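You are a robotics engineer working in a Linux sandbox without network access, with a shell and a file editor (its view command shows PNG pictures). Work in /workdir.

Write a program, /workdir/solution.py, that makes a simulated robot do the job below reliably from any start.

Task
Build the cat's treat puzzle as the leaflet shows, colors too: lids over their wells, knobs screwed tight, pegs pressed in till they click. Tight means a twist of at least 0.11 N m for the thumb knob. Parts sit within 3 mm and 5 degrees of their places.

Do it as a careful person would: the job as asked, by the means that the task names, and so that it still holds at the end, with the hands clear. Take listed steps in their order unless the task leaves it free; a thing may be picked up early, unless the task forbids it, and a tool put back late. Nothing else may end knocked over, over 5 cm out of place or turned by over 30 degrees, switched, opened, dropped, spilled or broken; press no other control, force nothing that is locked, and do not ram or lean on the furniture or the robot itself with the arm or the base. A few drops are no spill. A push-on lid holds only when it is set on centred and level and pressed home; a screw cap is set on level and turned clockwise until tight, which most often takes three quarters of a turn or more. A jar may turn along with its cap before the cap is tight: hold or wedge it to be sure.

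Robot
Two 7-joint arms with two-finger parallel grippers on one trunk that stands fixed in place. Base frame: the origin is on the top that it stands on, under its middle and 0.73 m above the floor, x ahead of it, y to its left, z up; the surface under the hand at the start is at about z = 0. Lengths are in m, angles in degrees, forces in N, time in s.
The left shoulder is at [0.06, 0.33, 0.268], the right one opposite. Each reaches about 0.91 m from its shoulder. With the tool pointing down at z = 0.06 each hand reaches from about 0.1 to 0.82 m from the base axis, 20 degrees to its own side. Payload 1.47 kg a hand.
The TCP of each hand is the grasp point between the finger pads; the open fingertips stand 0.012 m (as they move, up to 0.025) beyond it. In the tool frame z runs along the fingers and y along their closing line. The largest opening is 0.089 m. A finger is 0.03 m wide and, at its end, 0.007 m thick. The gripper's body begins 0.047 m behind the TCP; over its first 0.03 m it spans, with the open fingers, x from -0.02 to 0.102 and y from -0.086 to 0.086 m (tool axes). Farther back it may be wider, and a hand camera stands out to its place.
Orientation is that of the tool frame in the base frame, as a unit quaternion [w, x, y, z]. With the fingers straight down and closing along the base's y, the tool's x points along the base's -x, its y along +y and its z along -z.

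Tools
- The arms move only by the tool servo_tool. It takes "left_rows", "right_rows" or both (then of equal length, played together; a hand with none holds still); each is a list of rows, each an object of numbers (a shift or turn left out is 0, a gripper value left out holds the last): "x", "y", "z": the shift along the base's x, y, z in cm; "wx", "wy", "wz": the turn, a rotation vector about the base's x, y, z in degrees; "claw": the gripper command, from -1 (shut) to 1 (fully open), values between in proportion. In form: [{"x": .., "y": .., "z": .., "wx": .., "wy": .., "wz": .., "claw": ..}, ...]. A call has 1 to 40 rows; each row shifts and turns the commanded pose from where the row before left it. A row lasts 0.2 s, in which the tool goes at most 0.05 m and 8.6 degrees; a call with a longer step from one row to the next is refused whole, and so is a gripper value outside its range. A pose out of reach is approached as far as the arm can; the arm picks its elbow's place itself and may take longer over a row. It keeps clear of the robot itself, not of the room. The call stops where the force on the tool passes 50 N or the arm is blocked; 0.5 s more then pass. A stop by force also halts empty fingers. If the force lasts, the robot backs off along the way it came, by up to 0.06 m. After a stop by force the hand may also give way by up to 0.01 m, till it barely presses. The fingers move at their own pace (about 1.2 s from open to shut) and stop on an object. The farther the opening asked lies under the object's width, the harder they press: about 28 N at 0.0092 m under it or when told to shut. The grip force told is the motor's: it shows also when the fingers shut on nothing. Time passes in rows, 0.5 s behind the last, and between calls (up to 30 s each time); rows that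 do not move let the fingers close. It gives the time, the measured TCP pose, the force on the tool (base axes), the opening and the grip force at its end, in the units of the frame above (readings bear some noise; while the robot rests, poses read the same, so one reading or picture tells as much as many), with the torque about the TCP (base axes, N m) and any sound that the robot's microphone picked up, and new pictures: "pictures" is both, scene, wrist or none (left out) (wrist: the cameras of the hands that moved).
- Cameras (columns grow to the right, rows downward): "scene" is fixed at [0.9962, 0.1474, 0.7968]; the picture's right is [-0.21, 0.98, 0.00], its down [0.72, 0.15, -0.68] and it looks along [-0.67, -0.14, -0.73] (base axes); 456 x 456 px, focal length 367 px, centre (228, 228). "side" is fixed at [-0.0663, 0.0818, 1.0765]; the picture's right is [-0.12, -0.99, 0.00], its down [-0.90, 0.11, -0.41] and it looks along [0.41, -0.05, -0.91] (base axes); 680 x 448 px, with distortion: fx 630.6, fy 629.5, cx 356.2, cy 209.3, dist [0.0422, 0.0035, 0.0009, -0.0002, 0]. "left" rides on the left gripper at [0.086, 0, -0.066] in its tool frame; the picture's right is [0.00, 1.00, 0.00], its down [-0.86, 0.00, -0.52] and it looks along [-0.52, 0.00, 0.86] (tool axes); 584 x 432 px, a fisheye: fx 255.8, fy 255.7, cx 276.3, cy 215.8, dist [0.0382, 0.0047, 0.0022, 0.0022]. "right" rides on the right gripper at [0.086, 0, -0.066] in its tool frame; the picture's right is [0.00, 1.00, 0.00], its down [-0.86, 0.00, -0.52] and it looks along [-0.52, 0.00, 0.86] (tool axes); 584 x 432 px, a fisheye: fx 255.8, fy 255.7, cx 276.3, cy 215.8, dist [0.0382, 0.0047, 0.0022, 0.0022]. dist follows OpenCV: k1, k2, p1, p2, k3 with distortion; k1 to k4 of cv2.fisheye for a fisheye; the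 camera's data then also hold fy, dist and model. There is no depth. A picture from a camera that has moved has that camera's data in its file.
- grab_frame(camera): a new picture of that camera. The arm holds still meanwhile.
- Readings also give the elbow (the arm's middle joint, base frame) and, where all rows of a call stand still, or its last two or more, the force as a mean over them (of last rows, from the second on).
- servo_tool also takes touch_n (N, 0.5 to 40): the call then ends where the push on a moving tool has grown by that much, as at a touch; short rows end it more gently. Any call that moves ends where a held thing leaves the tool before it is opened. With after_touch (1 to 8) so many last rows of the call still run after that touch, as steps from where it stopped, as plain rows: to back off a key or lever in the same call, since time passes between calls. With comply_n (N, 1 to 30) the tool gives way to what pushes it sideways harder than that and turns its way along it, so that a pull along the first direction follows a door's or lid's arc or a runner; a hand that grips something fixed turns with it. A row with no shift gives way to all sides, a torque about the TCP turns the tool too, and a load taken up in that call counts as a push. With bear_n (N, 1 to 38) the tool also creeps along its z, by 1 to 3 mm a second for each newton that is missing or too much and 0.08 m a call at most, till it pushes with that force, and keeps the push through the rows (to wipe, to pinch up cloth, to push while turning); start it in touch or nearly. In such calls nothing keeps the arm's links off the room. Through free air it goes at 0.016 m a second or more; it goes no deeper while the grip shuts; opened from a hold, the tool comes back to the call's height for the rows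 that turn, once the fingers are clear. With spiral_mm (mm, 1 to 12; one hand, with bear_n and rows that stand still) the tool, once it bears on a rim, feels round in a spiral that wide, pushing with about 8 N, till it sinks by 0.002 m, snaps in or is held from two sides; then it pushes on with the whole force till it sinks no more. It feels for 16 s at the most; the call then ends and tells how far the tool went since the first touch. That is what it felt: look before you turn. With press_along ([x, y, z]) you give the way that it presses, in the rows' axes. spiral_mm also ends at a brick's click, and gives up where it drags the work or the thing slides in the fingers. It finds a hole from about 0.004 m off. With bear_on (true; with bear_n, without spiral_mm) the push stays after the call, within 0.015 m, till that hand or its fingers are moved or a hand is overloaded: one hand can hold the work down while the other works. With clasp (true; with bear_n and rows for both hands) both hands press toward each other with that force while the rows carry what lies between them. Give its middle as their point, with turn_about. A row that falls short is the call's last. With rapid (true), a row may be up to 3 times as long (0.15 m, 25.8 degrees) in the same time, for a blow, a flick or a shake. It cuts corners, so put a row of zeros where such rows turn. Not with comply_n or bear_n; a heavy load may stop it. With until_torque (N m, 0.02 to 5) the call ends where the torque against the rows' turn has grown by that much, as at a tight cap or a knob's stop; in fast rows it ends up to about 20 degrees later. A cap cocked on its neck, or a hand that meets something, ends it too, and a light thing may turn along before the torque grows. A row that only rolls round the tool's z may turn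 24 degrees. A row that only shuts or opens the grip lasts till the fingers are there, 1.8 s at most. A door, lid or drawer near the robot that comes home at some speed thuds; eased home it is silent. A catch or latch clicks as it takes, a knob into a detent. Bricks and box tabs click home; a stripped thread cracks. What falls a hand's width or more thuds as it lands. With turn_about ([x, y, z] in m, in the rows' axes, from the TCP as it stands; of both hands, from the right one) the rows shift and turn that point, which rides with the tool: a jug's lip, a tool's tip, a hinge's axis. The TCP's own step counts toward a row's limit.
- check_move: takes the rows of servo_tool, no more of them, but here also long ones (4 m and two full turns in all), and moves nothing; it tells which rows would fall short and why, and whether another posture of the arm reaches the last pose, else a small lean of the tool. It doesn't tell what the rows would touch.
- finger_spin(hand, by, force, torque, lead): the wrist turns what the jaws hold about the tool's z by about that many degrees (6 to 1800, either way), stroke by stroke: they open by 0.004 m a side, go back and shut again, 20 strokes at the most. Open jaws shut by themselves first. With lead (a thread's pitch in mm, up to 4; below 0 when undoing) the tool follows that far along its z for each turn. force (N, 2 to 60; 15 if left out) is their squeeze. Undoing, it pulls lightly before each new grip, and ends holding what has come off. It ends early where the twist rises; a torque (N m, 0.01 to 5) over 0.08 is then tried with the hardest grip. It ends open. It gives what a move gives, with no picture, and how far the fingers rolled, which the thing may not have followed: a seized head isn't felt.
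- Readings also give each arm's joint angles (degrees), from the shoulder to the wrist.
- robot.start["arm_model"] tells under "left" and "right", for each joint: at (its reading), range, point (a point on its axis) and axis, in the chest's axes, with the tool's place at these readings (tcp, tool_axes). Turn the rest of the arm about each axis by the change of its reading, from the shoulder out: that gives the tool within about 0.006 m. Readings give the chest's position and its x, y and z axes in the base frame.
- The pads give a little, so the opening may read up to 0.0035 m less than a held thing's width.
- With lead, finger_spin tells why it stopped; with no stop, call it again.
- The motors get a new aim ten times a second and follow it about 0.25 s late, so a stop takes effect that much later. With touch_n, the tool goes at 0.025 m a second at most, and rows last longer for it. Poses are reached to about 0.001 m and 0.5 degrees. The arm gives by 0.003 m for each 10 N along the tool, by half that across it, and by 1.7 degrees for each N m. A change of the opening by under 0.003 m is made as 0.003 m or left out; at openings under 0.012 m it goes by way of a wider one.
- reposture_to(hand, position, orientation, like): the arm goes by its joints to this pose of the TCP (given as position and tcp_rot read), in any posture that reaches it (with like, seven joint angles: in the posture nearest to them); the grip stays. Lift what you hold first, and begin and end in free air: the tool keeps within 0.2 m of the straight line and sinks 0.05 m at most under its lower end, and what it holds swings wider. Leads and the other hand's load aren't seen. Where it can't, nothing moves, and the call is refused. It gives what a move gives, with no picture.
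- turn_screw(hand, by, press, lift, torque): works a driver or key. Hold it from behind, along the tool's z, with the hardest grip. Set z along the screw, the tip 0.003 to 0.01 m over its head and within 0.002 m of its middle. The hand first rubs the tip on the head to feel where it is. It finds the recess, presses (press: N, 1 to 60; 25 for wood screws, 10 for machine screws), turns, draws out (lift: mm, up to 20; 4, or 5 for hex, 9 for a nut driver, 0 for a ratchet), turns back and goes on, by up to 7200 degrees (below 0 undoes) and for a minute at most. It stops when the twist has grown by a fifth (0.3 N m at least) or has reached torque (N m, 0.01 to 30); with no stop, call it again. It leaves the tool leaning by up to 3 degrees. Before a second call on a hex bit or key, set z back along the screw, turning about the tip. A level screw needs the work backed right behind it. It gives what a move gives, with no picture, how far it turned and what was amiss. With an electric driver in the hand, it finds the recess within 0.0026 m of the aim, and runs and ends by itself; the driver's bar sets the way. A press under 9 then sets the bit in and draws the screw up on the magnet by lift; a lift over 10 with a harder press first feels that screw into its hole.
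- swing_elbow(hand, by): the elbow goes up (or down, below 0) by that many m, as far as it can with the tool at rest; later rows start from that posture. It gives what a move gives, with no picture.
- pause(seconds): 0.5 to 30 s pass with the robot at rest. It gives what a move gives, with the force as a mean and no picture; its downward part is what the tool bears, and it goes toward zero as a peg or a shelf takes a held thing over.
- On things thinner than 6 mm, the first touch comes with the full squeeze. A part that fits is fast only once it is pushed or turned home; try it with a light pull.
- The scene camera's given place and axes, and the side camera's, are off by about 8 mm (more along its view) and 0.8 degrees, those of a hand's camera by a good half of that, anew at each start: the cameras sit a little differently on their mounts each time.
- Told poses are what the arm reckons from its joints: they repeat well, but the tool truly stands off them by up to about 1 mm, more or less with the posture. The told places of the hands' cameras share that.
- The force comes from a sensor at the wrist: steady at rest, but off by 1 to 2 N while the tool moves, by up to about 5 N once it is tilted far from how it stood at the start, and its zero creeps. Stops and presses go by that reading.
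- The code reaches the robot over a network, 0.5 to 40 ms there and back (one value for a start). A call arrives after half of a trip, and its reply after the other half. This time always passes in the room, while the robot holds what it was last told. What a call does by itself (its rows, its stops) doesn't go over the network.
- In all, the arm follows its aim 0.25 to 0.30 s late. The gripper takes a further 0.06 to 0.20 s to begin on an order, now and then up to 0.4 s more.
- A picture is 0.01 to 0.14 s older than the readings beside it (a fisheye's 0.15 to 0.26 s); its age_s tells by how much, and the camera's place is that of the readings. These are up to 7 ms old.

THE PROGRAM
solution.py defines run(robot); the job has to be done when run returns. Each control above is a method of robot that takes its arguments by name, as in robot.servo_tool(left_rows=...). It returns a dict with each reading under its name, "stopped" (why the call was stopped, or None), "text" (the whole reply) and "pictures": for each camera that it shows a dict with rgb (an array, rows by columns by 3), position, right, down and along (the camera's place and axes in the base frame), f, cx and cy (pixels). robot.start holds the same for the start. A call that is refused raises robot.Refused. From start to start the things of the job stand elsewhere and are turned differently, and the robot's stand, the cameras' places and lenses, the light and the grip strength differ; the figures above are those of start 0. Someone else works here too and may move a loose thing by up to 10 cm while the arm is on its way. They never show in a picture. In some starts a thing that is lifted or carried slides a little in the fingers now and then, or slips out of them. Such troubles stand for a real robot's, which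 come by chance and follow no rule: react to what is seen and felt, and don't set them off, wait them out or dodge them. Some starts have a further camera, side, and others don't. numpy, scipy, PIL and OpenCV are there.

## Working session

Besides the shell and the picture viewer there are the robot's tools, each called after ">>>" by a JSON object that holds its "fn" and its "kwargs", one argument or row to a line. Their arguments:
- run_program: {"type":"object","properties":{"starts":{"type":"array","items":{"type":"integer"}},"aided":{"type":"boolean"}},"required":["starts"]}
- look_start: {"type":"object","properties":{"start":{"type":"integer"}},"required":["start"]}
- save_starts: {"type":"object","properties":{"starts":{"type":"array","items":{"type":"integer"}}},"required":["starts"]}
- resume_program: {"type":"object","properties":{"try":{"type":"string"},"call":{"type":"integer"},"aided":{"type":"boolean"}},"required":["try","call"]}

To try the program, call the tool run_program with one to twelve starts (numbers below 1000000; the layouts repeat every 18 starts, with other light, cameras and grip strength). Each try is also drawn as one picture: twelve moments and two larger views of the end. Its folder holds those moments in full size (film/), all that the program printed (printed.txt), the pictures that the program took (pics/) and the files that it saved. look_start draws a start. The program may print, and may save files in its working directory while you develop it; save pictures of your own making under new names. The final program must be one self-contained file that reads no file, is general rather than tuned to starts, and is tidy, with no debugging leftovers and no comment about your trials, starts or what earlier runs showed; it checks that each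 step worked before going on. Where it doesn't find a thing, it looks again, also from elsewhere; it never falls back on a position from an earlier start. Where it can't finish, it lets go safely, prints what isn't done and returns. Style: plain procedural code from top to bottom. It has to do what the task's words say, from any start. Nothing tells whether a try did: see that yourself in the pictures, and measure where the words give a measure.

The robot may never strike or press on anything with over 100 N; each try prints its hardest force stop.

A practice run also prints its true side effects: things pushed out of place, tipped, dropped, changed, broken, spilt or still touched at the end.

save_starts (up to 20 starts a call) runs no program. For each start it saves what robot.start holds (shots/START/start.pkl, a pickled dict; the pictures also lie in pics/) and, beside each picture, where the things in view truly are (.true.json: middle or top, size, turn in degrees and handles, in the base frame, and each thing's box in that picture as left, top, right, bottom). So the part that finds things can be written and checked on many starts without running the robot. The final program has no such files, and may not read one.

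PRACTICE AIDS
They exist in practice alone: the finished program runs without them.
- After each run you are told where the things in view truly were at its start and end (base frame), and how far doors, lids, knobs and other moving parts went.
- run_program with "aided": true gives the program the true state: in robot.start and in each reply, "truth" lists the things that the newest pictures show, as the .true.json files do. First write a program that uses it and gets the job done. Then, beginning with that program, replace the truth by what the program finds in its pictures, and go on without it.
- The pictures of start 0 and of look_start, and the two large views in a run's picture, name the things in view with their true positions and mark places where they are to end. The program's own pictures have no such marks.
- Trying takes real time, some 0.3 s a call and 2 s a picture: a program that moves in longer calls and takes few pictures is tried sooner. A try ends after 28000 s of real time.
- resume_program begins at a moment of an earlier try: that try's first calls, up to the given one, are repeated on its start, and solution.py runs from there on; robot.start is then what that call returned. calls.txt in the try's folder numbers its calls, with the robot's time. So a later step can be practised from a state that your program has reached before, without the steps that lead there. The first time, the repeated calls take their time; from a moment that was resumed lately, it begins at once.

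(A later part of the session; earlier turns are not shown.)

```bash
cd /workdir/runs/009_start0; ls | head -30; grep -v "best_grasp\|shoot" log.txt | sed 's/joints allow a turn[^/]*//; s/the force on the tool changed by.*got/TOUCH/' | cut -c1-300 | tail -n +150 | head -150
```

```text
calls.txt
film
film.png
log.txt
pics
printed.txt
solution.py
view0.pkl
view1.pkl
view10.pkl
view100.pkl
view101.pkl
view102.pkl
view103.pkl
view104.pkl
view105.pkl
view106.pkl
view107.pkl
view108.pkl
view109.pkl
view11.pkl
view110.pkl
view111.pkl
view112.pkl
view113.pkl
view114.pkl
view115.pkl
view116.pkl
view117.pkl
view118.pkl
 171  360.2   < put_down None cpu0.6 
 171  360.2   > pick (right,<white knob [ 0.2585 -0.2476  0.0191] tilt0.1 yaw-9.7>,<step knob white [0.002 0.025 0.012]>,<move w0.028 c1.78 room9.0 op0.040>)
 174  366.2     fit <genexpr> [0.63] moved [-0.  -1.1 -0.2] [ 1.4 -2.4 -0.7]
 174  366.2     confirmed True <white knob [ 0.2585 -0.2487  0.0189] tilt2.9 yaw-10.4>
 177  371.8     fit <genexpr> [0.6  0.67] moved [0.1 0.1 0. ] [-0.6 -0.9  2.2]
 177  371.8     confirmed True <white knob [ 0.2586 -0.2486  0.0189] tilt3.4 yaw-8.2>
 177  371.8     > close_on (right,<white knob [ 0.2586 -0.2486  0.0189] tilt3.4 yaw-8.2>,<move w0.028 c1.78 room9.5 op0.040>)
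 181  377.8       * servo_tool right {'touch_n': 4} [ 0.2654 -0.2467  0.0424] F [-0.1  0.1 -0.1] w 0.0405 right 
 182  379.1       * servo_tool right {} [ 0.2655 -0.2468  0.0423] F [ 0.1  0.  -0.2] w 0.0273 right 
 182  379.1     < close_on True cpu0.0 grip [ 3.0937 -0.     33.8057] axis [-0.3367  0.0068 -0.9416] x [ 0.8153  0.5024 -0.2879]
 183  380.7   < pick <move w0.028 c1.78 room9.5 op0.040> cpu3.4 
 183  380.7   > put_down (right)
 185  384.1     * servo_tool right {'touch_n': 4} [ 0.2662 -0.2447  0.0423] F [-0.1  0.1 -0.4] w 0.0273 right / stopped in row 6 (right hand): TOUCH
 186  385.2     * servo_tool right {} [ 0.2661 -0.2448  0.0423] F [ 0.   0.1 -0.2] w 0.0365 right 
 187  386.8   < put_down None cpu0.5 
 187  386.8   > pick (right,<white knob [ 0.2584 -0.248   0.0194] tilt0.3 yaw-8.2>,<step knob white [0.002 0.025 0.012]>,<move w0.028 c1.79 room9.2 op0.040>)
 190  393.2     fit <genexpr> [0.6] moved [-0.6 -0.2 -1. ] [ -3.5  -1.1 -10.1]
 190  393.2     confirmed True <white knob [ 0.2578 -0.2481  0.0184] tilt3.4 yaw-18.3>
 193  398.9     fit <genexpr> [0.59 0.62] moved [ 0.1 -0.2  0.1] [ 0.  -0.6 -2.4]
 193  398.9     confirmed True <white knob [ 0.2579 -0.2483  0.0185] tilt3.5 yaw-20.7>
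 193  398.9     > close_on (right,<white knob [ 0.2579 -0.2483  0.0185] tilt3.5 yaw-20.7>,<move w0.028 c1.78 room7.9 op0.040>)
 197  404.6       * servo_tool right {'touch_n': 4} [ 0.2653 -0.2498  0.0429] F [-0.2  0.2  0. ] w 0.0405 right 
 198  406.0       * servo_tool right {} [ 0.2666 -0.2494  0.043 ] F [-0.1  0.1 -0.1] w 0.0281 right 
 198  406.0     < close_on True cpu0.0 grip [ 2.6776 -0.     35.3863] axis [-0.3392  0.0084 -0.9407] x [ 0.9407 -0.0004 -0.3392]
 199  407.6   < pick <move w0.028 c1.78 room7.9 op0.040> cpu3.5 
 199  407.6   > put_down (right)
 201  411.0     * servo_tool right {'touch_n': 4} [ 0.2674 -0.2515  0.0432] F [ 0.  -0.1 -0.3] w 0.0281 right / stopped in row 6 (right hand): TOUCH
 202  412.5     * servo_tool right {} [ 0.2674 -0.2516  0.0432] F [-0.2 -0.1  0.1] w 0.0359 right 
 203  414.3   < put_down None cpu0.6 
 203  414.3   > pick (right,<white knob [ 0.2585 -0.2483  0.019 ] tilt0.3 yaw-20.6>,<step knob white [0.002 0.025 0.012]>,<move w0.028 c1.78 room8.8 op0.040>)
 206  420.7     fit <genexpr> [0.61] moved [ 0.9 -1.3 -0. ] [ 1.5 -3.6 -2. ]
 206  420.7     confirmed True <white knob [ 0.2594 -0.2496  0.0189] tilt4.1 yaw-22.7>
 209  426.0     fit <genexpr> [0.59 0.66] moved [0.3 0.3 0.4] [-0.1 -1.1  3.8]
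 209  426.0     confirmed True <white knob [ 0.2597 -0.2493  0.0193] tilt5.1 yaw-18.9>
 209  426.0     > close_on (right,<white knob [ 0.2597 -0.2493  0.0193] tilt5.1 yaw-18.9>,<move w0.028 c1.78 room10.0 op0.040>)
 213  431.7       * servo_tool right {'touch_n': 4} [ 0.2657 -0.2468  0.0428] F [-0.4  0.1 -0.1] w 0.04 right 
 214  432.9       * servo_tool right {} [ 0.2658 -0.2468  0.0439] F [-0.1  0.2 -0.2] w 0.0273 right 
 214  432.9     < close_on True cpu0.0 grip [ 3.3073 -0.     34.8107] axis [-0.3409 -0.0005 -0.9401] x [ 0.6679  0.7036 -0.2426]
 215  434.5   < pick <move w0.028 c1.78 room10.0 op0.040> cpu3.3 
 215  434.5   > put_down (right)
 217  437.8     * servo_tool right {'touch_n': 4} [ 0.2667 -0.2447  0.044 ] F [-0.3  0.  -0.3] w 0.0273 right / stopped in row 5 (right hand): TOUCH
 218  438.9     * servo_tool right {} [ 0.2667 -0.2447  0.044 ] F [-0.3  0.  -0.1] w 0.0365 right 
 219  440.5   < put_down None cpu0.5 
 219  440.5 < build False cpu40.2 
 219  440.5 > build (<step cup red [-0.062  0.1   -0.018]>)
 220  446.2   > pick (left,<red cup [0.2046 0.2551 0.027 ] tilt1.0 yaw30.1>,<step cup red [-0.062  0.1   -0.018]>,<move w0.042 c1.95 room10.0 op0.054>)
 223  450.2     fit <genexpr> [0.56] moved [0.4 1.4 4.3] [ 5.3 -2.7 -2.4]
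 223  450.2     confirmed True <red cup [0.205  0.2565 0.0314] tilt6.1 yaw27.6>
 226  457.1     fit <genexpr> [0.55 0.57] moved [-0.  -0.5  1.5] [-1.1 -1.5  5.9]
 226  457.1     confirmed True <red cup [0.205  0.256  0.0329] tilt5.7 yaw33.7>
 226  457.1     > close_on (left,<red cup [0.205  0.256  0.0329] tilt5.7 yaw33.7>,<move w0.042 c1.88 room10.0 op0.054>)
 230  463.4       * servo_tool left {'touch_n': 4} [0.2111 0.2499 0.0635] F [-0.5 -0.2  0. ] w 0.054 left 
 231  465.4       * servo_tool left {} [0.2111 0.2499 0.0636] F [ 0.  -0.4  0.2] w 0.0421 left 
 231  465.4     < close_on True cpu0.0 grip [-9.2263 -0.     49.5305] axis [ 0.3448  0.0073 -0.9386] x [-0.4641  0.8705 -0.1637]
 232  466.9   < pick <move w0.042 c1.88 room10.0 op0.054> cpu3.2 
 232  466.9   > put_down (left)
 234  471.4     * servo_tool left {'touch_n': 4} [0.3092 0.2742 0.065 ] F [-0.3 -0.3 -0.3] w 0.0421 left / stopped in row 4 (left hand): TOUCH
 235  472.4     * servo_tool left {} [0.3093 0.2742 0.065 ] F [-0.4 -0.2 -0.3] w 0.05 left 
 236  474.1   < put_down None cpu0.6 
 236  474.1   > pick (left,<red cup [0.3011 0.2719 0.0342] tilt0.1 yaw78.8>,<step cup red [-0.062  0.1   -0.018]>,<build w0.042 c0.26 room10.0 op0.054>)
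 239  479.1     fit <genexpr> [0.6] moved [ 1.2  0.8 -6. ] [2.2 0.4 2.2]
 239  479.1     confirmed True <red cup [0.3022 0.2728 0.0282] tilt2.3 yaw80.9>
 242  483.3     fit <genexpr> [0.58 0.5 ] moved [-0.1 -0.6  0.4] [-0.4  0.1  0.1]
 242  483.3     confirmed True <red cup [0.3021 0.2721 0.0286] tilt1.9 yaw81.1>
 242  483.3     > close_on (left,<red cup [0.3021 0.2721 0.0286] tilt1.9 yaw81.1>,<build w0.042 c0.20 room10.0 op0.054>)
 246  489.6       * servo_tool left {'touch_n': 4} [0.3005 0.2724 0.056 ] F [ 0.1 -0.7  0.1] w 0.054 left 
 247  491.5       * servo_tool left {} [0.3009 0.2722 0.0562] F [ 0.  -0.4  0.4] w 0.0421 left 
 247  491.5     < close_on True cpu0.0 grip [ 1.7218  0.     46.4372] axis [ 0.0007  0.0046 -1.    ] x [-0.5017 -0.865  -0.0043]
 248  493.1   < pick <build w0.042 c0.20 room10.0 op0.054> cpu0.9 
 248  493.1   > set_in (left,<step cup red [-0.062  0.1   -0.018]>)
 248  493.1     > line_up (left,<step cup red [-0.062  0.1   -0.018]>)
 251  496.5       fit measure_grip [0.48] moved [-0.  -0.8  0.5] [-0.4 -0.7 -1.1]
 251  496.5       fit measure_grip [0.48] moved [-0.9  0.5  4.3] [ 0.2 -0.1 -1.7]
 251  496.5       fit measure_grip [0.37] moved [-1.2  2.3 -2.6] [4.3 2.2 3.5]
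 251  496.5       fit measure_grip [0.48] moved [ 3.1 -6.3 -0.6] [-13.   -7.6  -2.1]
 251  496.5       fit measure_grip [0.16] moved [ 0.3 -0.9 -0. ] [-1.6 -1.1 -1. ]
 251  496.5       fit measure_grip [0.2] moved [-0.  -0.1 -0.6] [4.3 2.3 4.2]
 251  496.5       fit measure_grip [0.24] moved [ 4.2 -7.8 -1.1] [-15.8  -9.4  -3. ]
 251  496.5       measure_grip True grip [ 1.5989  0.3636 46.5748] axis [-0.0008  0.0108 -0.9999] x [-0.4705 -0.8823 -0.0092]
 251  496.5       measure_base True [0.3634 0.0505 0.033 ] [ 0.01 -0.06  0.23]
 254  499.1     < line_up [[0.3009 0.152  0.0615] tilt0.6 yaw122.2] cpu0.4 
 254  499.1     > lower_in (left,[[0.3009 0.152  0.0615] tilt0.6 yaw122.2],10)
 255  501.1       * servo_tool left {'touch_n': 4} [0.3014 0.1516 0.0672] F [-0.2 -0.1  0.2] w 0.0421 left / stopped in row 7 (left hand): TOUCH
 256  518.3       * servo_tool left {'bear_n': 10, 'spiral_mm': 4, 'press_along': [0, 0, -1]} [0.3007 0.1517 0.0656] F [ 1.7 -1.   6.8] w 0.0421 left / the left tool went since the first touch: [-0.0014, 0.0006, -0.0015]
 256  518.3     < lower_in None cpu0.0 
 257  519.9     * servo_tool left {} [0.3001 0.1518 0.0654] F [-0.1 -0.2  0. ] w 0.05 left 
 260  522.6     measure_base True [0.3634 0.0498 0.0332] [ 0.01 -0.06  0.32]
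 260  522.6     fit set_in [0.52] moved [ 1.6 -1.5  9.6] [-2.  -1.6  3.3]
 260  522.6   < set_in True cpu0.5 
 260  522.6 < build True cpu8.5 
 260  522.6 > build (<step cup yellow [-0.062  0.02  -0.018]>)
 260  522.6   > pick (left,<yellow cup [0.2045 0.0964 0.0278] tilt1.9 yaw17.1>,<step cup yellow [-0.062  0.02  -0.018]>,<build w0.042 c0.07 room10.0 op0.054>)
 263  527.2     fit <genexpr> [0.63] moved [ 0.4 -0.6  1.2] [ 1.4 -2.8  0.9]
 263  527.2     confirmed True <yellow cup [0.2049 0.0958 0.029 ] tilt2.2 yaw18.0>
 266  530.0     fit <genexpr> [0.63 0.59] moved [ 0.1 -0.   0.3] [-0.1  0.2 -1.5]
 266  530.0     confirmed True <yellow cup [0.205  0.0958 0.0293] tilt2.0 yaw16.5>
 266  530.0     > close_on (left,<yellow cup [0.205  0.0958 0.0293] tilt2.0 yaw16.5>,<build w0.042 c0.04 room10.0 op0.054>)
 268  534.1       * servo_tool left {'touch_n': 4} [0.2044 0.0955 0.0576] F [-0.1 -0.4 -0.2] w 0.0537 left 
 269  536.0       * servo_tool left {} [0.2045 0.0957 0.0578] F [ 0.  -0.5  0.3] w 0.0416 left 
 269  536.0     < close_on True cpu0.0 grip [ 0.7694  0.     47.4225] axis [-0.0015 -0.0028 -1.    ] x [-0.7064 -0.7078  0.0031]
 270  537.6   < pick <build w0.042 c0.04 room10.0 op0.054> cpu0.5 
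 270  537.6   > set_in (left,<step cup yellow [-0.062  0.02  -0.018]>)
 270  537.6     > line_up (left,<step cup yellow [-0.062  0.02  -0.018]>)
 273  541.0       fit measure_grip [0.5] moved [-0.2  1.3 -1.3] [-0.2 -0.6  0.8]
 273  541.0       fit measure_grip [0.5] moved [-0.1  1.4  3.4] [-0.2 -0.6  0.1]
 273  541.0       fit measure_grip [0.22] moved [ 0.3  0.4 -0.8] [ 3.2 -4.   5.1]
 273  541.0       fit measure_grip [0.47] moved [-5.3 -4.1 -2.1] [-10.7   9.7  -2.4]
 273  541.0       fit measure_grip [0.3] moved [2.9 3.2 2.2] [ 2.3 -2.2 -0.1]
 273  541.0       fit measure_grip [0.16] moved [-0.3 -0.4 -0.5] [ 3.3 -2.9 -4.7]
 273  541.0       fit measure_grip [0.28] moved [-7.6 -7.3 -1.8] [-14.1  13.9  -5.8]
 273  541.0       measure_grip True grip [-0.3104  0.85   49.0257] axis [ 0.0032  0.0081 -1.    ] x [-0.7079 -0.7063 -0.008 ]
 273  541.0       measure_base True [0.3635 0.05   0.033 ] [ 0.02 -0.06  0.32]
 275  542.8     < line_up [[0.3022 0.0687 0.064 ] tilt0.5 yaw45.3] cpu0.4 
 275  542.8     > lower_in (left,[[0.3022 0.0687 0.064 ] tilt0.5 yaw45.3],10)
 276  544.1       * servo_tool left {'touch_n': 4} [0.3028 0.0684 0.0799] F [ 0.2  0.3 -0.5] w 0.0416 left / stopped in row 4 (left hand): TOUCH
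 277  561.9       * servo_tool left {'bear_n': 10, 'spiral_mm': 4, 'press_along': [0, 0, -1]} [0.3021 0.0686 0.0678] F [-0.3  2.5  9.8] w 0.0416 left / the left tool went since the first touch: [-0.001, 0.0009, -0.0008]
 277  561.9     < lower_in None cpu0.0 
 278  563.5     * servo_tool left {} [0.302  0.0688 0.0678] F [-0.2  0.   0.1] w 0.0505 left 
 281  566.2     measure_base True [0.3634 0.0501 0.0333] [ 0.02 -0.06  0.28]
 281  566.2     fit set_in [0.54] moved [-2.4 -2.3  8.9] [-0.6 -0.4 -2.7]
 281  566.2   < set_in True cpu0.5 
 281  566.2 < build True cpu1.3 
 281  566.2 > build (<step cup blue [-0.062 -0.06  -0.018]>)
 281  566.2   > pick (left,<blue cup [0.252  0.3574 0.0289] tilt1.0 yaw14.8>,<step cup blue [-0.062 -0.06  -0.018]>,<move w0.042 c1.82 room10.0 op0.054>)
 284  572.7     fit <genexpr> [0.49] moved [-0.4 -0.6  4. ] [ 2.2 -0.6  3.4]
 284  572.7     confirmed True <blue cup [0.2516 0.3568 0.0329] tilt2.4 yaw18.2>
 287  579.0     fit <genexpr> [0.5  0.48] moved [ 0.7  0.2 -0.4] [-0.3 -3.1  7.4]
 287  579.0     confirmed True <blue cup [0.2523 0.357  0.0325] tilt3.3 yaw25.6>
 287  579.0     > close_on (left,<blue cup [0.2523 0.357  0.0325] tilt3.3 yaw25.6>,<move w0.042 c1.85 room10.0 op0.054>)
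 291  585.3       * servo_tool left {'touch_n': 4} [0.2583 0.3607 0.0647] F [ 0.3 -0.2 -0.1] w 0.0543 left 
 292  587.2       * servo_tool left {} [0.2583 0.3608 0.0648] F [ 0.1 -0.3  0.1] w 0.0421 left 
 292  587.2     < close_on True cpu0.0 grip [-8.8409  0.     50.7119] axis [ 0.3387 -0.0025 -0.9409] x [-0.9099 -0.2552 -0.3269]
 293  588.8   < pick <move w0.042 c1.85 room10.0 op0.054> cpu2.9 
 293  588.8   > put_down (left)
 295  592.3     * servo_tool left {'touch_n': 4} [0.2879 0.3573 0.0645] F [-0.1 -0.1 -0.2] w 0.0421 left / stopped in row 4 (left hand): TOUCH
 296  593.5     * servo_tool left {} [0.288  0.3573 0.0657] F [-0.2 -0.4 -0.2] w 0.0497 left 
 297  595.1   < put_down None cpu0.6 
 297  595.1   > pick (left,<blue cup [0.2813 0.3515 0.0327] tilt0.2 yaw25.6>,<step cup blue [-0.062 -0.06  -0.018]>,<move w0.042 c1.76 room10.0 op0.054>)
 300  601.5     fit <genexpr> [0.55] moved [-0.7  0.9 -3.4] [1.4 0.4 2.6]
 300  601.5     confirmed True <blue cup [0.2807 0.3525 0.0293] tilt1.5 yaw28.2>
 303  607.1     fit <genexpr> [0.55 0.56] moved [ 0.   0.8 -0.7] [ 0.   0.3 -0.8]
 303  607.1     confirmed True <blue cup [0.2807 0.3532 0.0285] tilt1.6 yaw27.4>
 303  607.1     > close_on (left,<blue cup [0.2807 0.3532 0.0285] tilt1.6 yaw27.4>,<move w0.042 c1.72 room10.0 op0.054>)
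 307  613.7       * servo_tool left {'touch_n': 4} [0.2866 0.3463 0.0599] F [-0.2 -0.7 -0.1] w 0.0537 left 
 308  615.6       * servo_tool left {} [0.2868 0.3461 0.06  ] F [-0.6 -0.6  0. ] w 0.0421 left 
 308  615.6     < close_on True cpu0.0 grip [ 9.3561 -0.     50.4499] axis [-0.3438  0.0002 -0.939 ] x [ 0.2418 -0.9663 -0.0887]
 309  617.1   < pick <move w0.042 c1.72 room10.0 op0.054> cpu2.9 
 309  617.1   > put_down (left)
 311  620.5     * servo_tool left {'touch_n': 4} [0.3078 0.3454 0.0602] F [-0.5 -0.6 -0.3] w 0.0421 left / stopped in row 6 (left hand): TOUCH
 312  621.7     * servo_tool left {} [0.3077 0.3454 0.0601] F [-0.6 -0.4 -0.2] w 0.05 left 
```

```bash
cd /workdir/runs/009_start0; grep -v "best_grasp\|shoot\|fit <genexpr\|> close_on\|> lower_in\|< lower_in\|> line_up\|> set_in" log.txt | sed 's/joints allow a turn[^/]*//; s/the force on the tool changed by.*got/TOUCH/' | awk '$1>=318 && $1<=470' | grep -v "fit measure_grip" | cut -c1-280
```

```text
 319  630.9     confirmed True <blue cup [0.3016 0.3519 0.0286] tilt1.9 yaw35.7>
 323  637.2       * servo_tool left {'touch_n': 4} [0.3013 0.3513 0.0572] F [-0.3 -0.4 -0.1] w 0.054 left 
 324  639.1       * servo_tool left {} [0.3013 0.3512 0.0574] F [-0.4 -0.6  0. ] w 0.0421 left 
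 324  639.1     < close_on True cpu0.0 grip [ 1.0254  0.     47.6712] axis [-0.0024  0.0076 -1.    ] x [ 0.5005 -0.8657 -0.0078]
 325  640.7   < pick <build w0.042 c0.22 room10.0 op0.054> cpu1.1 
 328  647.0       measure_grip True grip [ 3.6324  0.4289 46.2869] axis [-0.0261  0.0144 -0.9996] x [ 0.5006 -0.8653 -0.0256]
 328  647.0       measure_base True [0.3632 0.0502 0.0332] [ 0.02 -0.06  0.28]
 331  650.0     < line_up [[ 0.3019 -0.0075  0.0615] tilt1.7 yaw105.3] cpu0.4 
 332  652.0       * servo_tool left {'touch_n': 4} [ 0.3024 -0.0082  0.0685] F [-0.4 -1.9  0.2] w 0.0421 left / stopped in row 7 (left hand): TOUCH
 333  669.2       * servo_tool left {'bear_n': 10, 'spiral_mm': 4, 'press_along': [0, 0, -1]} [ 0.2996 -0.0084  0.0671] F [ 0.7  0.2 11.8] w 0.0421 left / the left tool went since the first touch: [-0.003, -0.0001, -0.0014]
 334  670.8     * servo_tool left {} [ 0.2996 -0.0083  0.067 ] F [-0.6 -0.8 -0.5] w 0.05 left 
 337  673.7     measure_base True [0.3618 0.0504 0.0332] [ 0.02 -0.06 -0.23]
 337  673.7     fit set_in [0.36] moved [-2.3  7.8 -9.2] [ -1.3 -10.4   1.1]
 337  673.7   < set_in True cpu0.6 
 337  673.7 < build True cpu13.8 
 337  673.7 > build (<step short peg orange [ 0.072 -0.12  -0.012]>)
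 338  678.0   > pick (right,<orange short peg [ 0.4282 -0.3455  0.0181] tilt87.8 yaw-114.1>,<step short peg orange [ 0.072 -0.12  -0.012]>,<pass w0.018 c0.49 room5.5 op0.030>)
 341  682.8     confirmed True <orange short peg [ 0.4271 -0.3458  0.0174] tilt89.7 yaw-114.7>
 344  686.7     confirmed True <orange short peg [ 0.4282 -0.3458  0.0183] tilt90.4 yaw-114.7>
 348  692.2       * servo_tool right {'touch_n': 4} [ 0.4381 -0.3564  0.0363] F [-0.4  0.7 -0.2] w 0.0305 right 
 349  693.6       * servo_tool right {} [ 0.4381 -0.3562  0.0365] F [0.  1.  0.4] w 0.0181 right 
 349  693.6     < close_on True cpu0.0 grip [11.5653 -0.     18.8231] axis [-1.     -0.0015  0.0013] x [-0.0018  0.9611 -0.2763]
 350  695.1   < pick <pass w0.018 c0.39 room6.4 op0.030> cpu0.7 
 350  695.1   > hand_over (right)
 353  700.7     measure_grip True grip [ 9.9956 -0.0426 18.4558] axis [-0.9998  0.0156  0.0082] x [ 0.0128  0.961  -0.2761]
 356  708.9     fit hand_over [0.57] moved [ 0.8 -0.1 -0.1] [ 0.1  0.4 -0.4]
 360  714.6       * servo_tool left {'touch_n': 4} [ 0.3807 -0.2262  0.1013] F [-0.1  0.3 -0.3] w 0.0321 left 
 361  716.0       * servo_tool left {} [ 0.3806 -0.2261  0.1011] F [ 0.1 -0.3 -0.5] w 0.0181 left 
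 361  716.0     < close_on True cpu0.0 grip [ 0.6295  0.     54.8378] axis [-0.0014 -0.0026 -1.    ] x [-0.2817 -0.9595  0.0029]
 362  717.1     * servo_tool right {} [ 0.379  -0.2706  0.0823] F [-0.2  0.6 -0.2] w 0.0343 right 
 364  725.1   < hand_over True cpu0.4 
 367  733.9       measure_grip True grip [-1.174   0.7206 54.9953] axis [ 0.0291 -0.0038 -0.9996] x [-0.2785 -0.9604 -0.0044]
 367  733.9       measure_base True [0.362  0.0502 0.0332] [ 0.02 -0.06 -0.24]
 370  736.4     < line_up [[ 0.4339 -0.0696  0.0762] tilt1.7 yaw103.6] cpu0.2 
 371  737.8       * servo_tool left {'touch_n': 4} [ 0.4335 -0.0699  0.0873] F [-0.6 -0.7  0.3] w 0.0181 left / stopped in row 4 (left hand): TOUCH
 372  742.4       * servo_tool left {'bear_n': 30, 'spiral_mm': 4, 'press_along': [0, 0, -1]} [ 0.4347 -0.0714  0.0593] F [ 0.3 -0.6 -0.5] w 0.0181 left / the left tool went since the first touch: [0.001, -0.0016, -0.0269] / heard: snap / stopped in row 5 (left hand): it sank and
 373  743.5     * servo_tool left {} [ 0.4346 -0.0714  0.0592] F [-0.7 -0.2 -0.6] w 0.0267 left 
 376  746.4     measure_base True [0.3619 0.0504 0.0335] [ 0.02 -0.06 -0.27]
 376  746.4     fit set_in [0.73] moved [-0.4  1.  -0.8] [-1.5 -0.7 -2.6]
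 376  746.4   < set_in True cpu0.3 
 376  746.4 < build True cpu2.0 
 376  746.4 > build (<step short peg orange [ 0.04  -0.08  -0.012]>)
 377  750.8   > pick (right,<orange short peg [ 0.3382 -0.217   0.0182] tilt89.4 yaw-128.1>,<step short peg orange [ 0.04  -0.08  -0.012]>,<move w0.018 c1.78 room6.0 op0.030>)
 380  754.8     confirmed True <orange short peg [ 0.3398 -0.2165  0.0172] tilt90.0 yaw-128.0>
 383  761.8     confirmed True <orange short peg [ 0.3396 -0.2151  0.0186] tilt90.1 yaw-128.0>
 387  767.4       * servo_tool right {'touch_n': 4} [ 0.334  -0.2111  0.0367] F [-0.2  0.7 -0.4] w 0.0305 right 
 388  768.8       * servo_tool right {} [ 0.3339 -0.2111  0.0367] F [-0.1  0.6 -0.3] w 0.0175 right 
 388  768.8     < close_on True cpu0.0 grip [31.929   0.     18.0719] axis [-1.      0.0032 -0.0004] x [ 0.0032  0.9997 -0.026 ]
 389  770.4   < pick <move w0.018 c1.73 room6.5 op0.030> cpu1.3 
 389  770.4   > put_down (right)
 391  774.3     * servo_tool right {'touch_n': 4} [ 0.3742 -0.164   0.0365] F [-0.3  0.5 -0.1] w 0.0175 right / stopped in row 5 (right hand): TOUCH
 392  775.5     * servo_tool right {} [ 0.3742 -0.164   0.0364] F [ 0.   0.7 -0.3] w 0.0265 right 
 393  777.1   < put_down None cpu0.6 
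 393  777.1   > pick (right,<orange short peg [ 0.3797 -0.1683  0.0184] tilt90.1 yaw-128.0>,<step short peg orange [ 0.04  -0.08  -0.012]>,<pass w0.018 c0.09 room6.3 op0.030>)
 396  780.9     confirmed True <orange short peg [ 0.3787 -0.168   0.0176] tilt89.4 yaw-128.3>
 399  784.9     confirmed True <orange short peg [ 0.3788 -0.169   0.0183] tilt90.0 yaw-128.7>
 403  790.6       * servo_tool right {'touch_n': 4} [ 0.3888 -0.1763  0.0363] F [ 0.   0.7 -0.2] w 0.0305 right 
 404  791.9       * servo_tool right {} [ 0.3888 -0.1764  0.0362] F [-0.1  0.8 -0.1] w 0.0175 right 
 404  791.9     < close_on True cpu0.0 grip [12.5345 -0.     17.8348] axis [-1.     -0.0001 -0.0009] x [-0.0001  0.9998 -0.0221]
 405  793.5   < pick <pass w0.018 c0.10 room6.2 op0.030> cpu0.5 
 405  793.5   > hand_over (right)
 408  797.9     measure_grip True grip [11.5904  0.077  16.9983] axis [-0.9995  0.0073  0.0321] x [ 0.0065  0.9997 -0.0222]
 409  805.1     * servo_tool left {} [ 0.3805 -0.1523  0.1487] F [ 0.   0.6 -1. ] w 0.0316 left hand out of reach, approached as far as the arm can: row 27 (row 27: joint 1 at its end (1 is at the shoulder); short by 0.019 m and 7.0 degrees) / left 
 409  805.1     travel SHORT left [[ 0.3779 -0.1819  0.1413] tilt47.0 yaw-90.4] [[ 0.3805 -0.1523  0.1487] tilt47.4 yaw-79.2] [ 176.7  -33.  -132.9  118.7 -105.1   -9.9 -119.6]
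 413  814.7     measure_grip True grip [11.3766  0.3852 17.6875] axis [-1.     -0.0025 -0.0069] x [-0.0023  0.9998 -0.0222]
 416  821.9     fit hand_over [0.6] moved [ 0.3  0.5 -0.1] [ 0.  -0.4  0.4]
 418  825.9       * servo_tool left {'touch_n': 4} [ 0.3714 -0.2289  0.101 ] F [-0.2  0.2 -0.8] w 0.0316 left 
 419  827.3       * servo_tool left {} [ 0.3725 -0.2285  0.1009] F [ 1.5  1.1 -1. ] w 0.0175 left 
 419  827.3     < close_on True cpu0.0 grip [ 0.2197  0.     54.2174] axis [-0.0023  0.0097 -1.    ] x [-0.0193 -0.9998 -0.0096]
 420  828.5     * servo_tool right {} [ 0.3869 -0.269   0.0829] F [-0.2  0.7 -0.1] w 0.0343 right 
 422  835.8   < hand_over True cpu0.6 
 425  840.6       measure_grip True grip [ 0.3167  0.172  54.7371] axis [ 0.0412  0.0045 -0.9991] x [-0.0346 -0.9994 -0.006 ]
 425  840.6       measure_base True [0.3619 0.0506 0.0335] [ 0.03 -0.06 -0.28]
 428  843.2     < line_up [[ 0.4041 -0.0301  0.0762] tilt2.3 yaw-2.3] cpu0.3 
 429  844.5       * servo_tool left {'touch_n': 4} [ 0.404  -0.0303  0.0867] F [-0.8 -0.6 -0.9] w 0.0175 left / stopped in row 4 (left hand): TOUCH
 430  861.6       * servo_tool left {'bear_n': 30, 'spiral_mm': 4, 'press_along': [0, 0, -1]} [ 0.4    -0.0306  0.0798] F [ 1.9 -1.3  7.4] w 0.0181 left / the left tool went since the first touch: [-0.0038, -0.0004, -0.0055]
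 431  863.2     * servo_tool left {} [ 0.3999 -0.0305  0.0797] F [-0.5  0.2 -1.3] w 0.0265 left 
 434  866.1     measure_base True [0.3619 0.0506 0.0331] [ 0.03 -0.06 -0.23]
 434  866.1     fit set_in [0.63] moved [-1.2 -0.3  3.5] [-0.4 -4.2  2.3]
 434  866.1   < set_in True cpu0.4 
 434  866.1 < build True cpu3.9 
 434  866.1 > build (<step tall peg green [ 0.072 -0.04  -0.012]>)
 435  870.6   > pick (right,<green tall peg [ 0.3762 -0.2456  0.0171] tilt90.7 yaw86.0>,<step tall peg green [ 0.072 -0.04  -0.012]>,<pass w0.018 c0.35 room6.9 op0.030>)
 438  874.5     confirmed True <green tall peg [ 0.3774 -0.2471  0.0161] tilt89.7 yaw86.3>
 441  878.8     confirmed True <green tall peg [ 0.3764 -0.2452  0.0183] tilt90.2 yaw85.9>
 445  884.5       * servo_tool right {'touch_n': 4} [ 0.371  -0.2456  0.0362] F [ 0.2  0.5 -0.2] w 0.0305 right 
 446  885.6       * servo_tool right {} [ 0.3711 -0.2455  0.0373] F [-0.2  0.6  0.1] w 0.0181 right 
 446  885.6     < close_on True cpu0.0 grip [28.1789  0.     19.0327] axis [-1.     -0.0044 -0.0027] x [-0.0045  0.9987  0.0515]
 447  887.2   < pick <pass w0.018 c0.14 room6.2 op0.030> cpu0.5 
 447  887.2   > hand_over (right)
 451  898.3     measure_grip True grip [28.4105 -0.5033 19.2903] axis [-0.9979  0.0286 -0.0578] x [0.0258 0.9985 0.0476]
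 454  906.4     fit hand_over [0.57] moved [ 1.3 -0.2 -0.7] [-0.7  0.8 -0.8]
 458  912.0       * servo_tool left {'touch_n': 4} [ 0.3799 -0.2239  0.1066] F [-0.5  0.8 -0.8] w 0.0316 left 
 459  913.3       * servo_tool left {} [ 0.3803 -0.2238  0.1066] F [ 1.   0.5 -0.9] w 0.0181 left 
 459  913.3     < close_on True cpu0.0 grip [-1.3943  0.     71.3627] axis [ 0.0063  0.0055 -1.    ] x [ 0.0449 -0.999  -0.0052]
 460  914.5     * servo_tool right {} [ 0.3788 -0.2656  0.0887] F [-0.2  0.6  0. ] w 0.0343 right 
 462  922.9   < hand_over True cpu0.3 
 466  934.7       measure_grip True grip [-5.7776 -0.0973 75.1998] axis [-0.0016  0.0072 -1.    ] x [ 0.0409 -0.9991 -0.0073]
 466  934.7       measure_base True [0.362  0.0506 0.0333] [ 0.03 -0.06 -0.2 ]
 469  937.3       measure_grip True grip [-5.3754  0.0006 75.0091] axis [-0.0031  0.0118 -0.9999] x [ 0.0332 -0.9994 -0.0119]
 469  937.3       measure_base True [0.3619 0.0504 0.0331] [ 0.03 -0.06 -0.21]
```

```bash
cd /workdir/runs/009_start0; grep -v "best_grasp\|shoot\|fit <genexpr\|> close_on\|> lower_in\|< lower_in\|> line_up\|> set_in\|confirmed" log.txt | sed 's/joints allow a turn[^/]*//; s/the force on the tool changed by.*got/TOUCH/' | awk '$1>=470 && $1<=640' | grep  "bear_n\|TOUCH\|set_in\|line_up\|build\|measure_base\|SHORT\|measure_grip [TF]" | cut -c1-260; grep finger_spin log.txt
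```

```text
 472  939.8     < line_up [[0.4384 0.0069 0.0962] tilt0.6 yaw136.7] cpu0.6 
 473  941.5       * servo_tool left {'touch_n': 4} [0.4384 0.0067 0.1021] F [-0.4 -0.2 -2.5] w 0.0181 left / stopped in row 6 (left hand): TOUCH
 474  958.6       * servo_tool left {'bear_n': 30, 'spiral_mm': 4, 'press_along': [0, 0, -1]} [0.4372 0.0056 0.0946] F [2.3 1.6 7.3] w 0.0181 left / the left tool went since the first touch: [-0.0014, -0.0007, -0.0059]
 478  963.2     measure_base True [0.3619 0.0504 0.0333] [ 0.03 -0.06 -0.26]
 478  963.2     fit set_in [0.39] moved [-0.1 -0.7  1.6] [ 2.7  1.3 -0.1]
 478  963.2   < set_in True cpu0.8 
 478  963.2 < build True cpu2.4 
 478  963.2 > build (<step tall peg green [ 0.005 -0.12  -0.012]>)
 494  996.2     measure_grip True grip [27.3295 -0.2314 18.0096] axis [-0.9979  0.0244 -0.0599] x [ 0.0281  0.9977 -0.0614]
 506 1025.6       measure_grip True grip [-4.3759  0.7399 77.0665] axis [ 0.0423  0.007  -0.9991] x [ 0.0157 -0.9999 -0.0063]
 506 1025.6       measure_base True [0.3615 0.0504 0.0337] [ 0.03 -0.06 -0.2 ]
 509 1028.2       measure_grip True grip [-5.104   0.8395 77.3429] axis [ 0.0413  0.0143 -0.999 ] x [ 0.007  -0.9999 -0.014 ]
 509 1028.2       measure_base True [0.3618 0.0506 0.0337] [ 0.03 -0.06 -0.22]
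 511 1030.0     < line_up [[ 0.3656 -0.0721  0.0991] tilt2.4 yaw30.2] cpu0.6 
 512 1031.6       * servo_tool left {'touch_n': 4} [ 0.3657 -0.0719  0.1072] F [-0.2  0.7 -0.7] w 0.0181 left / stopped in row 5 (left hand): TOUCH
 513 1048.6       * servo_tool left {'bear_n': 30, 'spiral_mm': 4, 'press_along': [0, 0, -1]} [ 0.3627 -0.0747  0.06  ] F [-0.6  1.1  0. ] w 0.0175 left / the left tool went since the first touch: [-0.0031, -0.003, -0.0474] / stopped in row 5 (left hand): it s
 517 1052.3     measure_base True [0.362  0.0504 0.0336] [ 0.03 -0.06 -0.18]
 517 1052.3     fit set_in [0.47] moved [-0.2 -1.   2.5] [ 2.7 -1.7  1. ]
 517 1052.3   < set_in True cpu0.8 
 517 1052.3 < build True cpu5.6 
 517 1052.3 > build (<step post brown [ 0.068  0.112 -0.018]>)
 517 1052.3   > pick (left,<brown post [0.4746 0.3511 0.0588] tilt1.0 yaw88.5>,<step post brown [ 0.068  0.112 -0.018]>,<build w0.02 c0.21 room10.0 op0.032>)
 528 1076.8   < pick <build w0.02 c0.33 room10.0 op0.032> cpu0.6 
 532 1087.4       measure_grip True grip [-2.7048  0.3601 90.3276] axis [ 0.0085  0.0092 -0.9999] x [0.9979 0.0646 0.0091]
 532 1087.4       measure_base True [0.3617 0.0509 0.0328] [ 0.03 -0.06 -0.24]
 533 1088.8     < line_up [[0.4314 0.1607 0.1053] tilt0.7 yaw93.5] cpu0.4 
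 534 1090.0       * servo_tool left {'touch_n': 4} [0.4316 0.1602 0.1245] F [-0.5  0.2 -0.7] w 0.02 left / stopped in row 3 (left hand): TOUCH
 535 1100.5       * servo_tool left {'bear_n': 10, 'spiral_mm': 4, 'press_along': [0, 0, -1]} [0.4319 0.164  0.1103] F [ 0.1 -0.1 -0.7] w 0.02 left / the left tool went since the first touch: [0.0003, 0.0037, -0.0139] / stopped in row 5 (left hand): it sank an
 539 1104.4     measure_base True [0.3619 0.0504 0.0332] [ 0.03 -0.06 -0.18]
 539 1104.4     fit set_in [0.51] moved [0.4 1.2 4.2] [ 0.5  0.  -0.9]
 539 1104.4   < set_in True cpu0.5 
 539 1104.4 < build True cpu1.3 
 539 1104.4 > build (<step post brown [ 0.068  0.032 -0.018]>)
 539 1104.4   > pick (left,<brown post [0.4739 0.2815 0.0587] tilt0.2 yaw89.1>,<step post brown [ 0.068  0.032 -0.018]>,<build w0.02 c0.21 room10.0 op0.032>)
 552 1130.3   < pick <build w0.02 c0.32 room10.0 op0.032> cpu0.6 
 555 1140.1       measure_grip True grip [ 0.4066  0.1275 90.5912] axis [-0.0214  0.0054 -0.9998] x [-0.9953 -0.0944  0.0208]
 555 1140.1       measure_base False [0.3619 0.0504 0.0332] [ 0.03 -0.06 -0.18]
 558 1148.2       measure_grip True grip [ 3.0145 -0.1548 95.9535] axis [-0.0555 -0.0027 -0.9985] x [-0.9969  0.056   0.0553]
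 558 1148.2       measure_base False [0.3619 0.0504 0.0332] [ 0.03 -0.06 -0.18]
 558 1148.2     < line_up None cpu0.8 
 558 1148.2   < set_in False cpu0.8 
 560 1155.7     * servo_tool left {'touch_n': 4} [0.3817 0.2737 0.0999] F [-0.3  0.1 -1. ] w 0.02 left / stopped in row 7 (left hand): TOUCH
 562 1158.2   > pick (left,<brown post [0.3815 0.2712 0.0539] tilt0.2 yaw-81.4>,<step post brown [ 0.068  0.032 -0.018]>,<build w0.02 c0.28 room10.0 op0.032>)
 574 1180.2   < pick <build w0.02 c0.33 room10.0 op0.032> cpu0.6 
 577 1189.9       measure_grip True grip [-6.1789  0.2874 95.8562] axis [ 0.0441  0.0104 -0.999 ] x [0.9953 0.0861 0.0449]
 577 1189.9       measure_base False [0.3619 0.0504 0.0332] [ 0.03 -0.06 -0.18]
 580 1197.9       measure_grip False grip [-6.1789  0.2874 95.8562] axis [ 0.0441  0.0104 -0.999 ] x [0.9953 0.0861 0.0449]
 580 1197.9     < line_up None cpu0.7 
 580 1197.9   < set_in False cpu0.7 
 582 1205.3     * servo_tool left {'touch_n': 4} [0.3798 0.2732 0.0998] F [-0.3 -0.2 -0.9] w 0.02 left / stopped in row 7 (left hand): TOUCH
 584 1207.8   > pick (left,<brown post [0.3809 0.2712 0.0538] tilt0.5 yaw90.0>,<step post brown [ 0.068  0.032 -0.018]>,<build w0.02 c0.27 room10.0 op0.032>)
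 594 1227.8   < pick <build w0.02 c0.34 room10.0 op0.032> cpu0.5 
 597 1237.5       measure_grip True grip [-1.4542 -0.043  90.1931] axis [ 0.0074  0.0112 -0.9999] x [0.9963 0.0855 0.0083]
 597 1237.5       measure_base False [0.3619 0.0504 0.0332] [ 0.03 -0.06 -0.18]
 600 1245.5       measure_grip True grip [-0.1212 -0.0651 90.781 ] axis [-0.0045 -0.0048 -1.    ] x [ 0.999  -0.0448 -0.0042]
 600 1245.5       measure_base True [0.362  0.0503 0.0327] [ 0.03 -0.06 -0.2 ]
 603 1248.5       measure_grip True grip [ 0.1196 -0.2923 90.9374] axis [-0.0169 -0.006  -0.9998] x [ 0.9992 -0.0354 -0.0166]
 603 1248.5       measure_base True [0.362  0.0502 0.0331] [ 0.03 -0.06 -0.22]
 606 1251.1     < line_up [[0.431  0.0833 0.1061] tilt1.0 yaw-92.2] cpu0.9 
 607 1253.0       * servo_tool left {'touch_n': 4} [0.4316 0.083  0.1145] F [-0.2  0.3 -0.8] w 0.02 left / stopped in row 7 (left hand): TOUCH
 608 1270.4       * servo_tool left {'bear_n': 10, 'spiral_mm': 4, 'press_along': [0, 0, -1]} [0.4352 0.0846 0.1091] F [-10.8  -1.    9.5] w 0.02 left / the left tool went since the first touch: [0.0033, 0.0016, -0.0014]
 612 1274.7     measure_base True [0.3625 0.0505 0.0327] [ 0.03 -0.05 -0.24]
 612 1274.7     fit set_in [0.6] moved [-0.1 -2.5  2.6] [ 0.5 -0.2  1.4]
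 612 1274.7   < set_in True cpu1.1 
 612 1274.7 < build True cpu5.7 
 612 1274.7 > build (<step drum white [0.068 0.072 0.021]>)
 612 1274.7   > pick (left,<white drum [0.3252 0.4487 0.0449] tilt0.8 yaw4.3>,<step drum white [0.068 0.072 0.021]>,<build w0.042 c0.25 room8.2 op0.054>)
 622 1295.8   < pick <build w0.042 c0.20 room7.6 op0.054> cpu1.2 
 626 1309.0       measure_grip True grip [ 2.0633  0.0625 69.5619] axis [-0.0036 -0.0124 -0.9999] x [ 1.     -0.0024 -0.0036]
 626 1309.0       measure_base False [0.3625 0.0505 0.0327] [ 0.03 -0.05 -0.24]
 629 1317.1       measure_grip True grip [ 0.3281  0.1749 69.2338] axis [ 0.0026  0.0159 -0.9999] x [0.9999 0.0153 0.0028]
 629 1317.1       measure_base False [0.3625 0.0505 0.0327] [ 0.03 -0.05 -0.24]
 629 1317.1     < line_up None cpu0.6 
 629 1317.1   < set_in False cpu0.6 
 631 1324.3     * servo_tool left {'touch_n': 4} [0.3829 0.3122 0.0791] F [-0.7  0.4 -0.2] w 0.0413 left / stopped in row 6 (left hand): TOUCH
 633 1327.1   > pick (left,<white drum [0.3816 0.3116 0.0451] tilt0.1 yaw-91.0>,<step drum white [0.068 0.072 0.021]>,<build w0.042 c0.22 room10.0 op0.054>)
 122  271.7     * finger_spin right {'hand': 'right', 'by': 1800, 'lead': 1.25, 'torque': 0.16} [0.365  0.1734 0.08  ] F [-0.3  0.2  0. ] w 0.0421 fingers rolled: 940.0 / strokes: 6
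```

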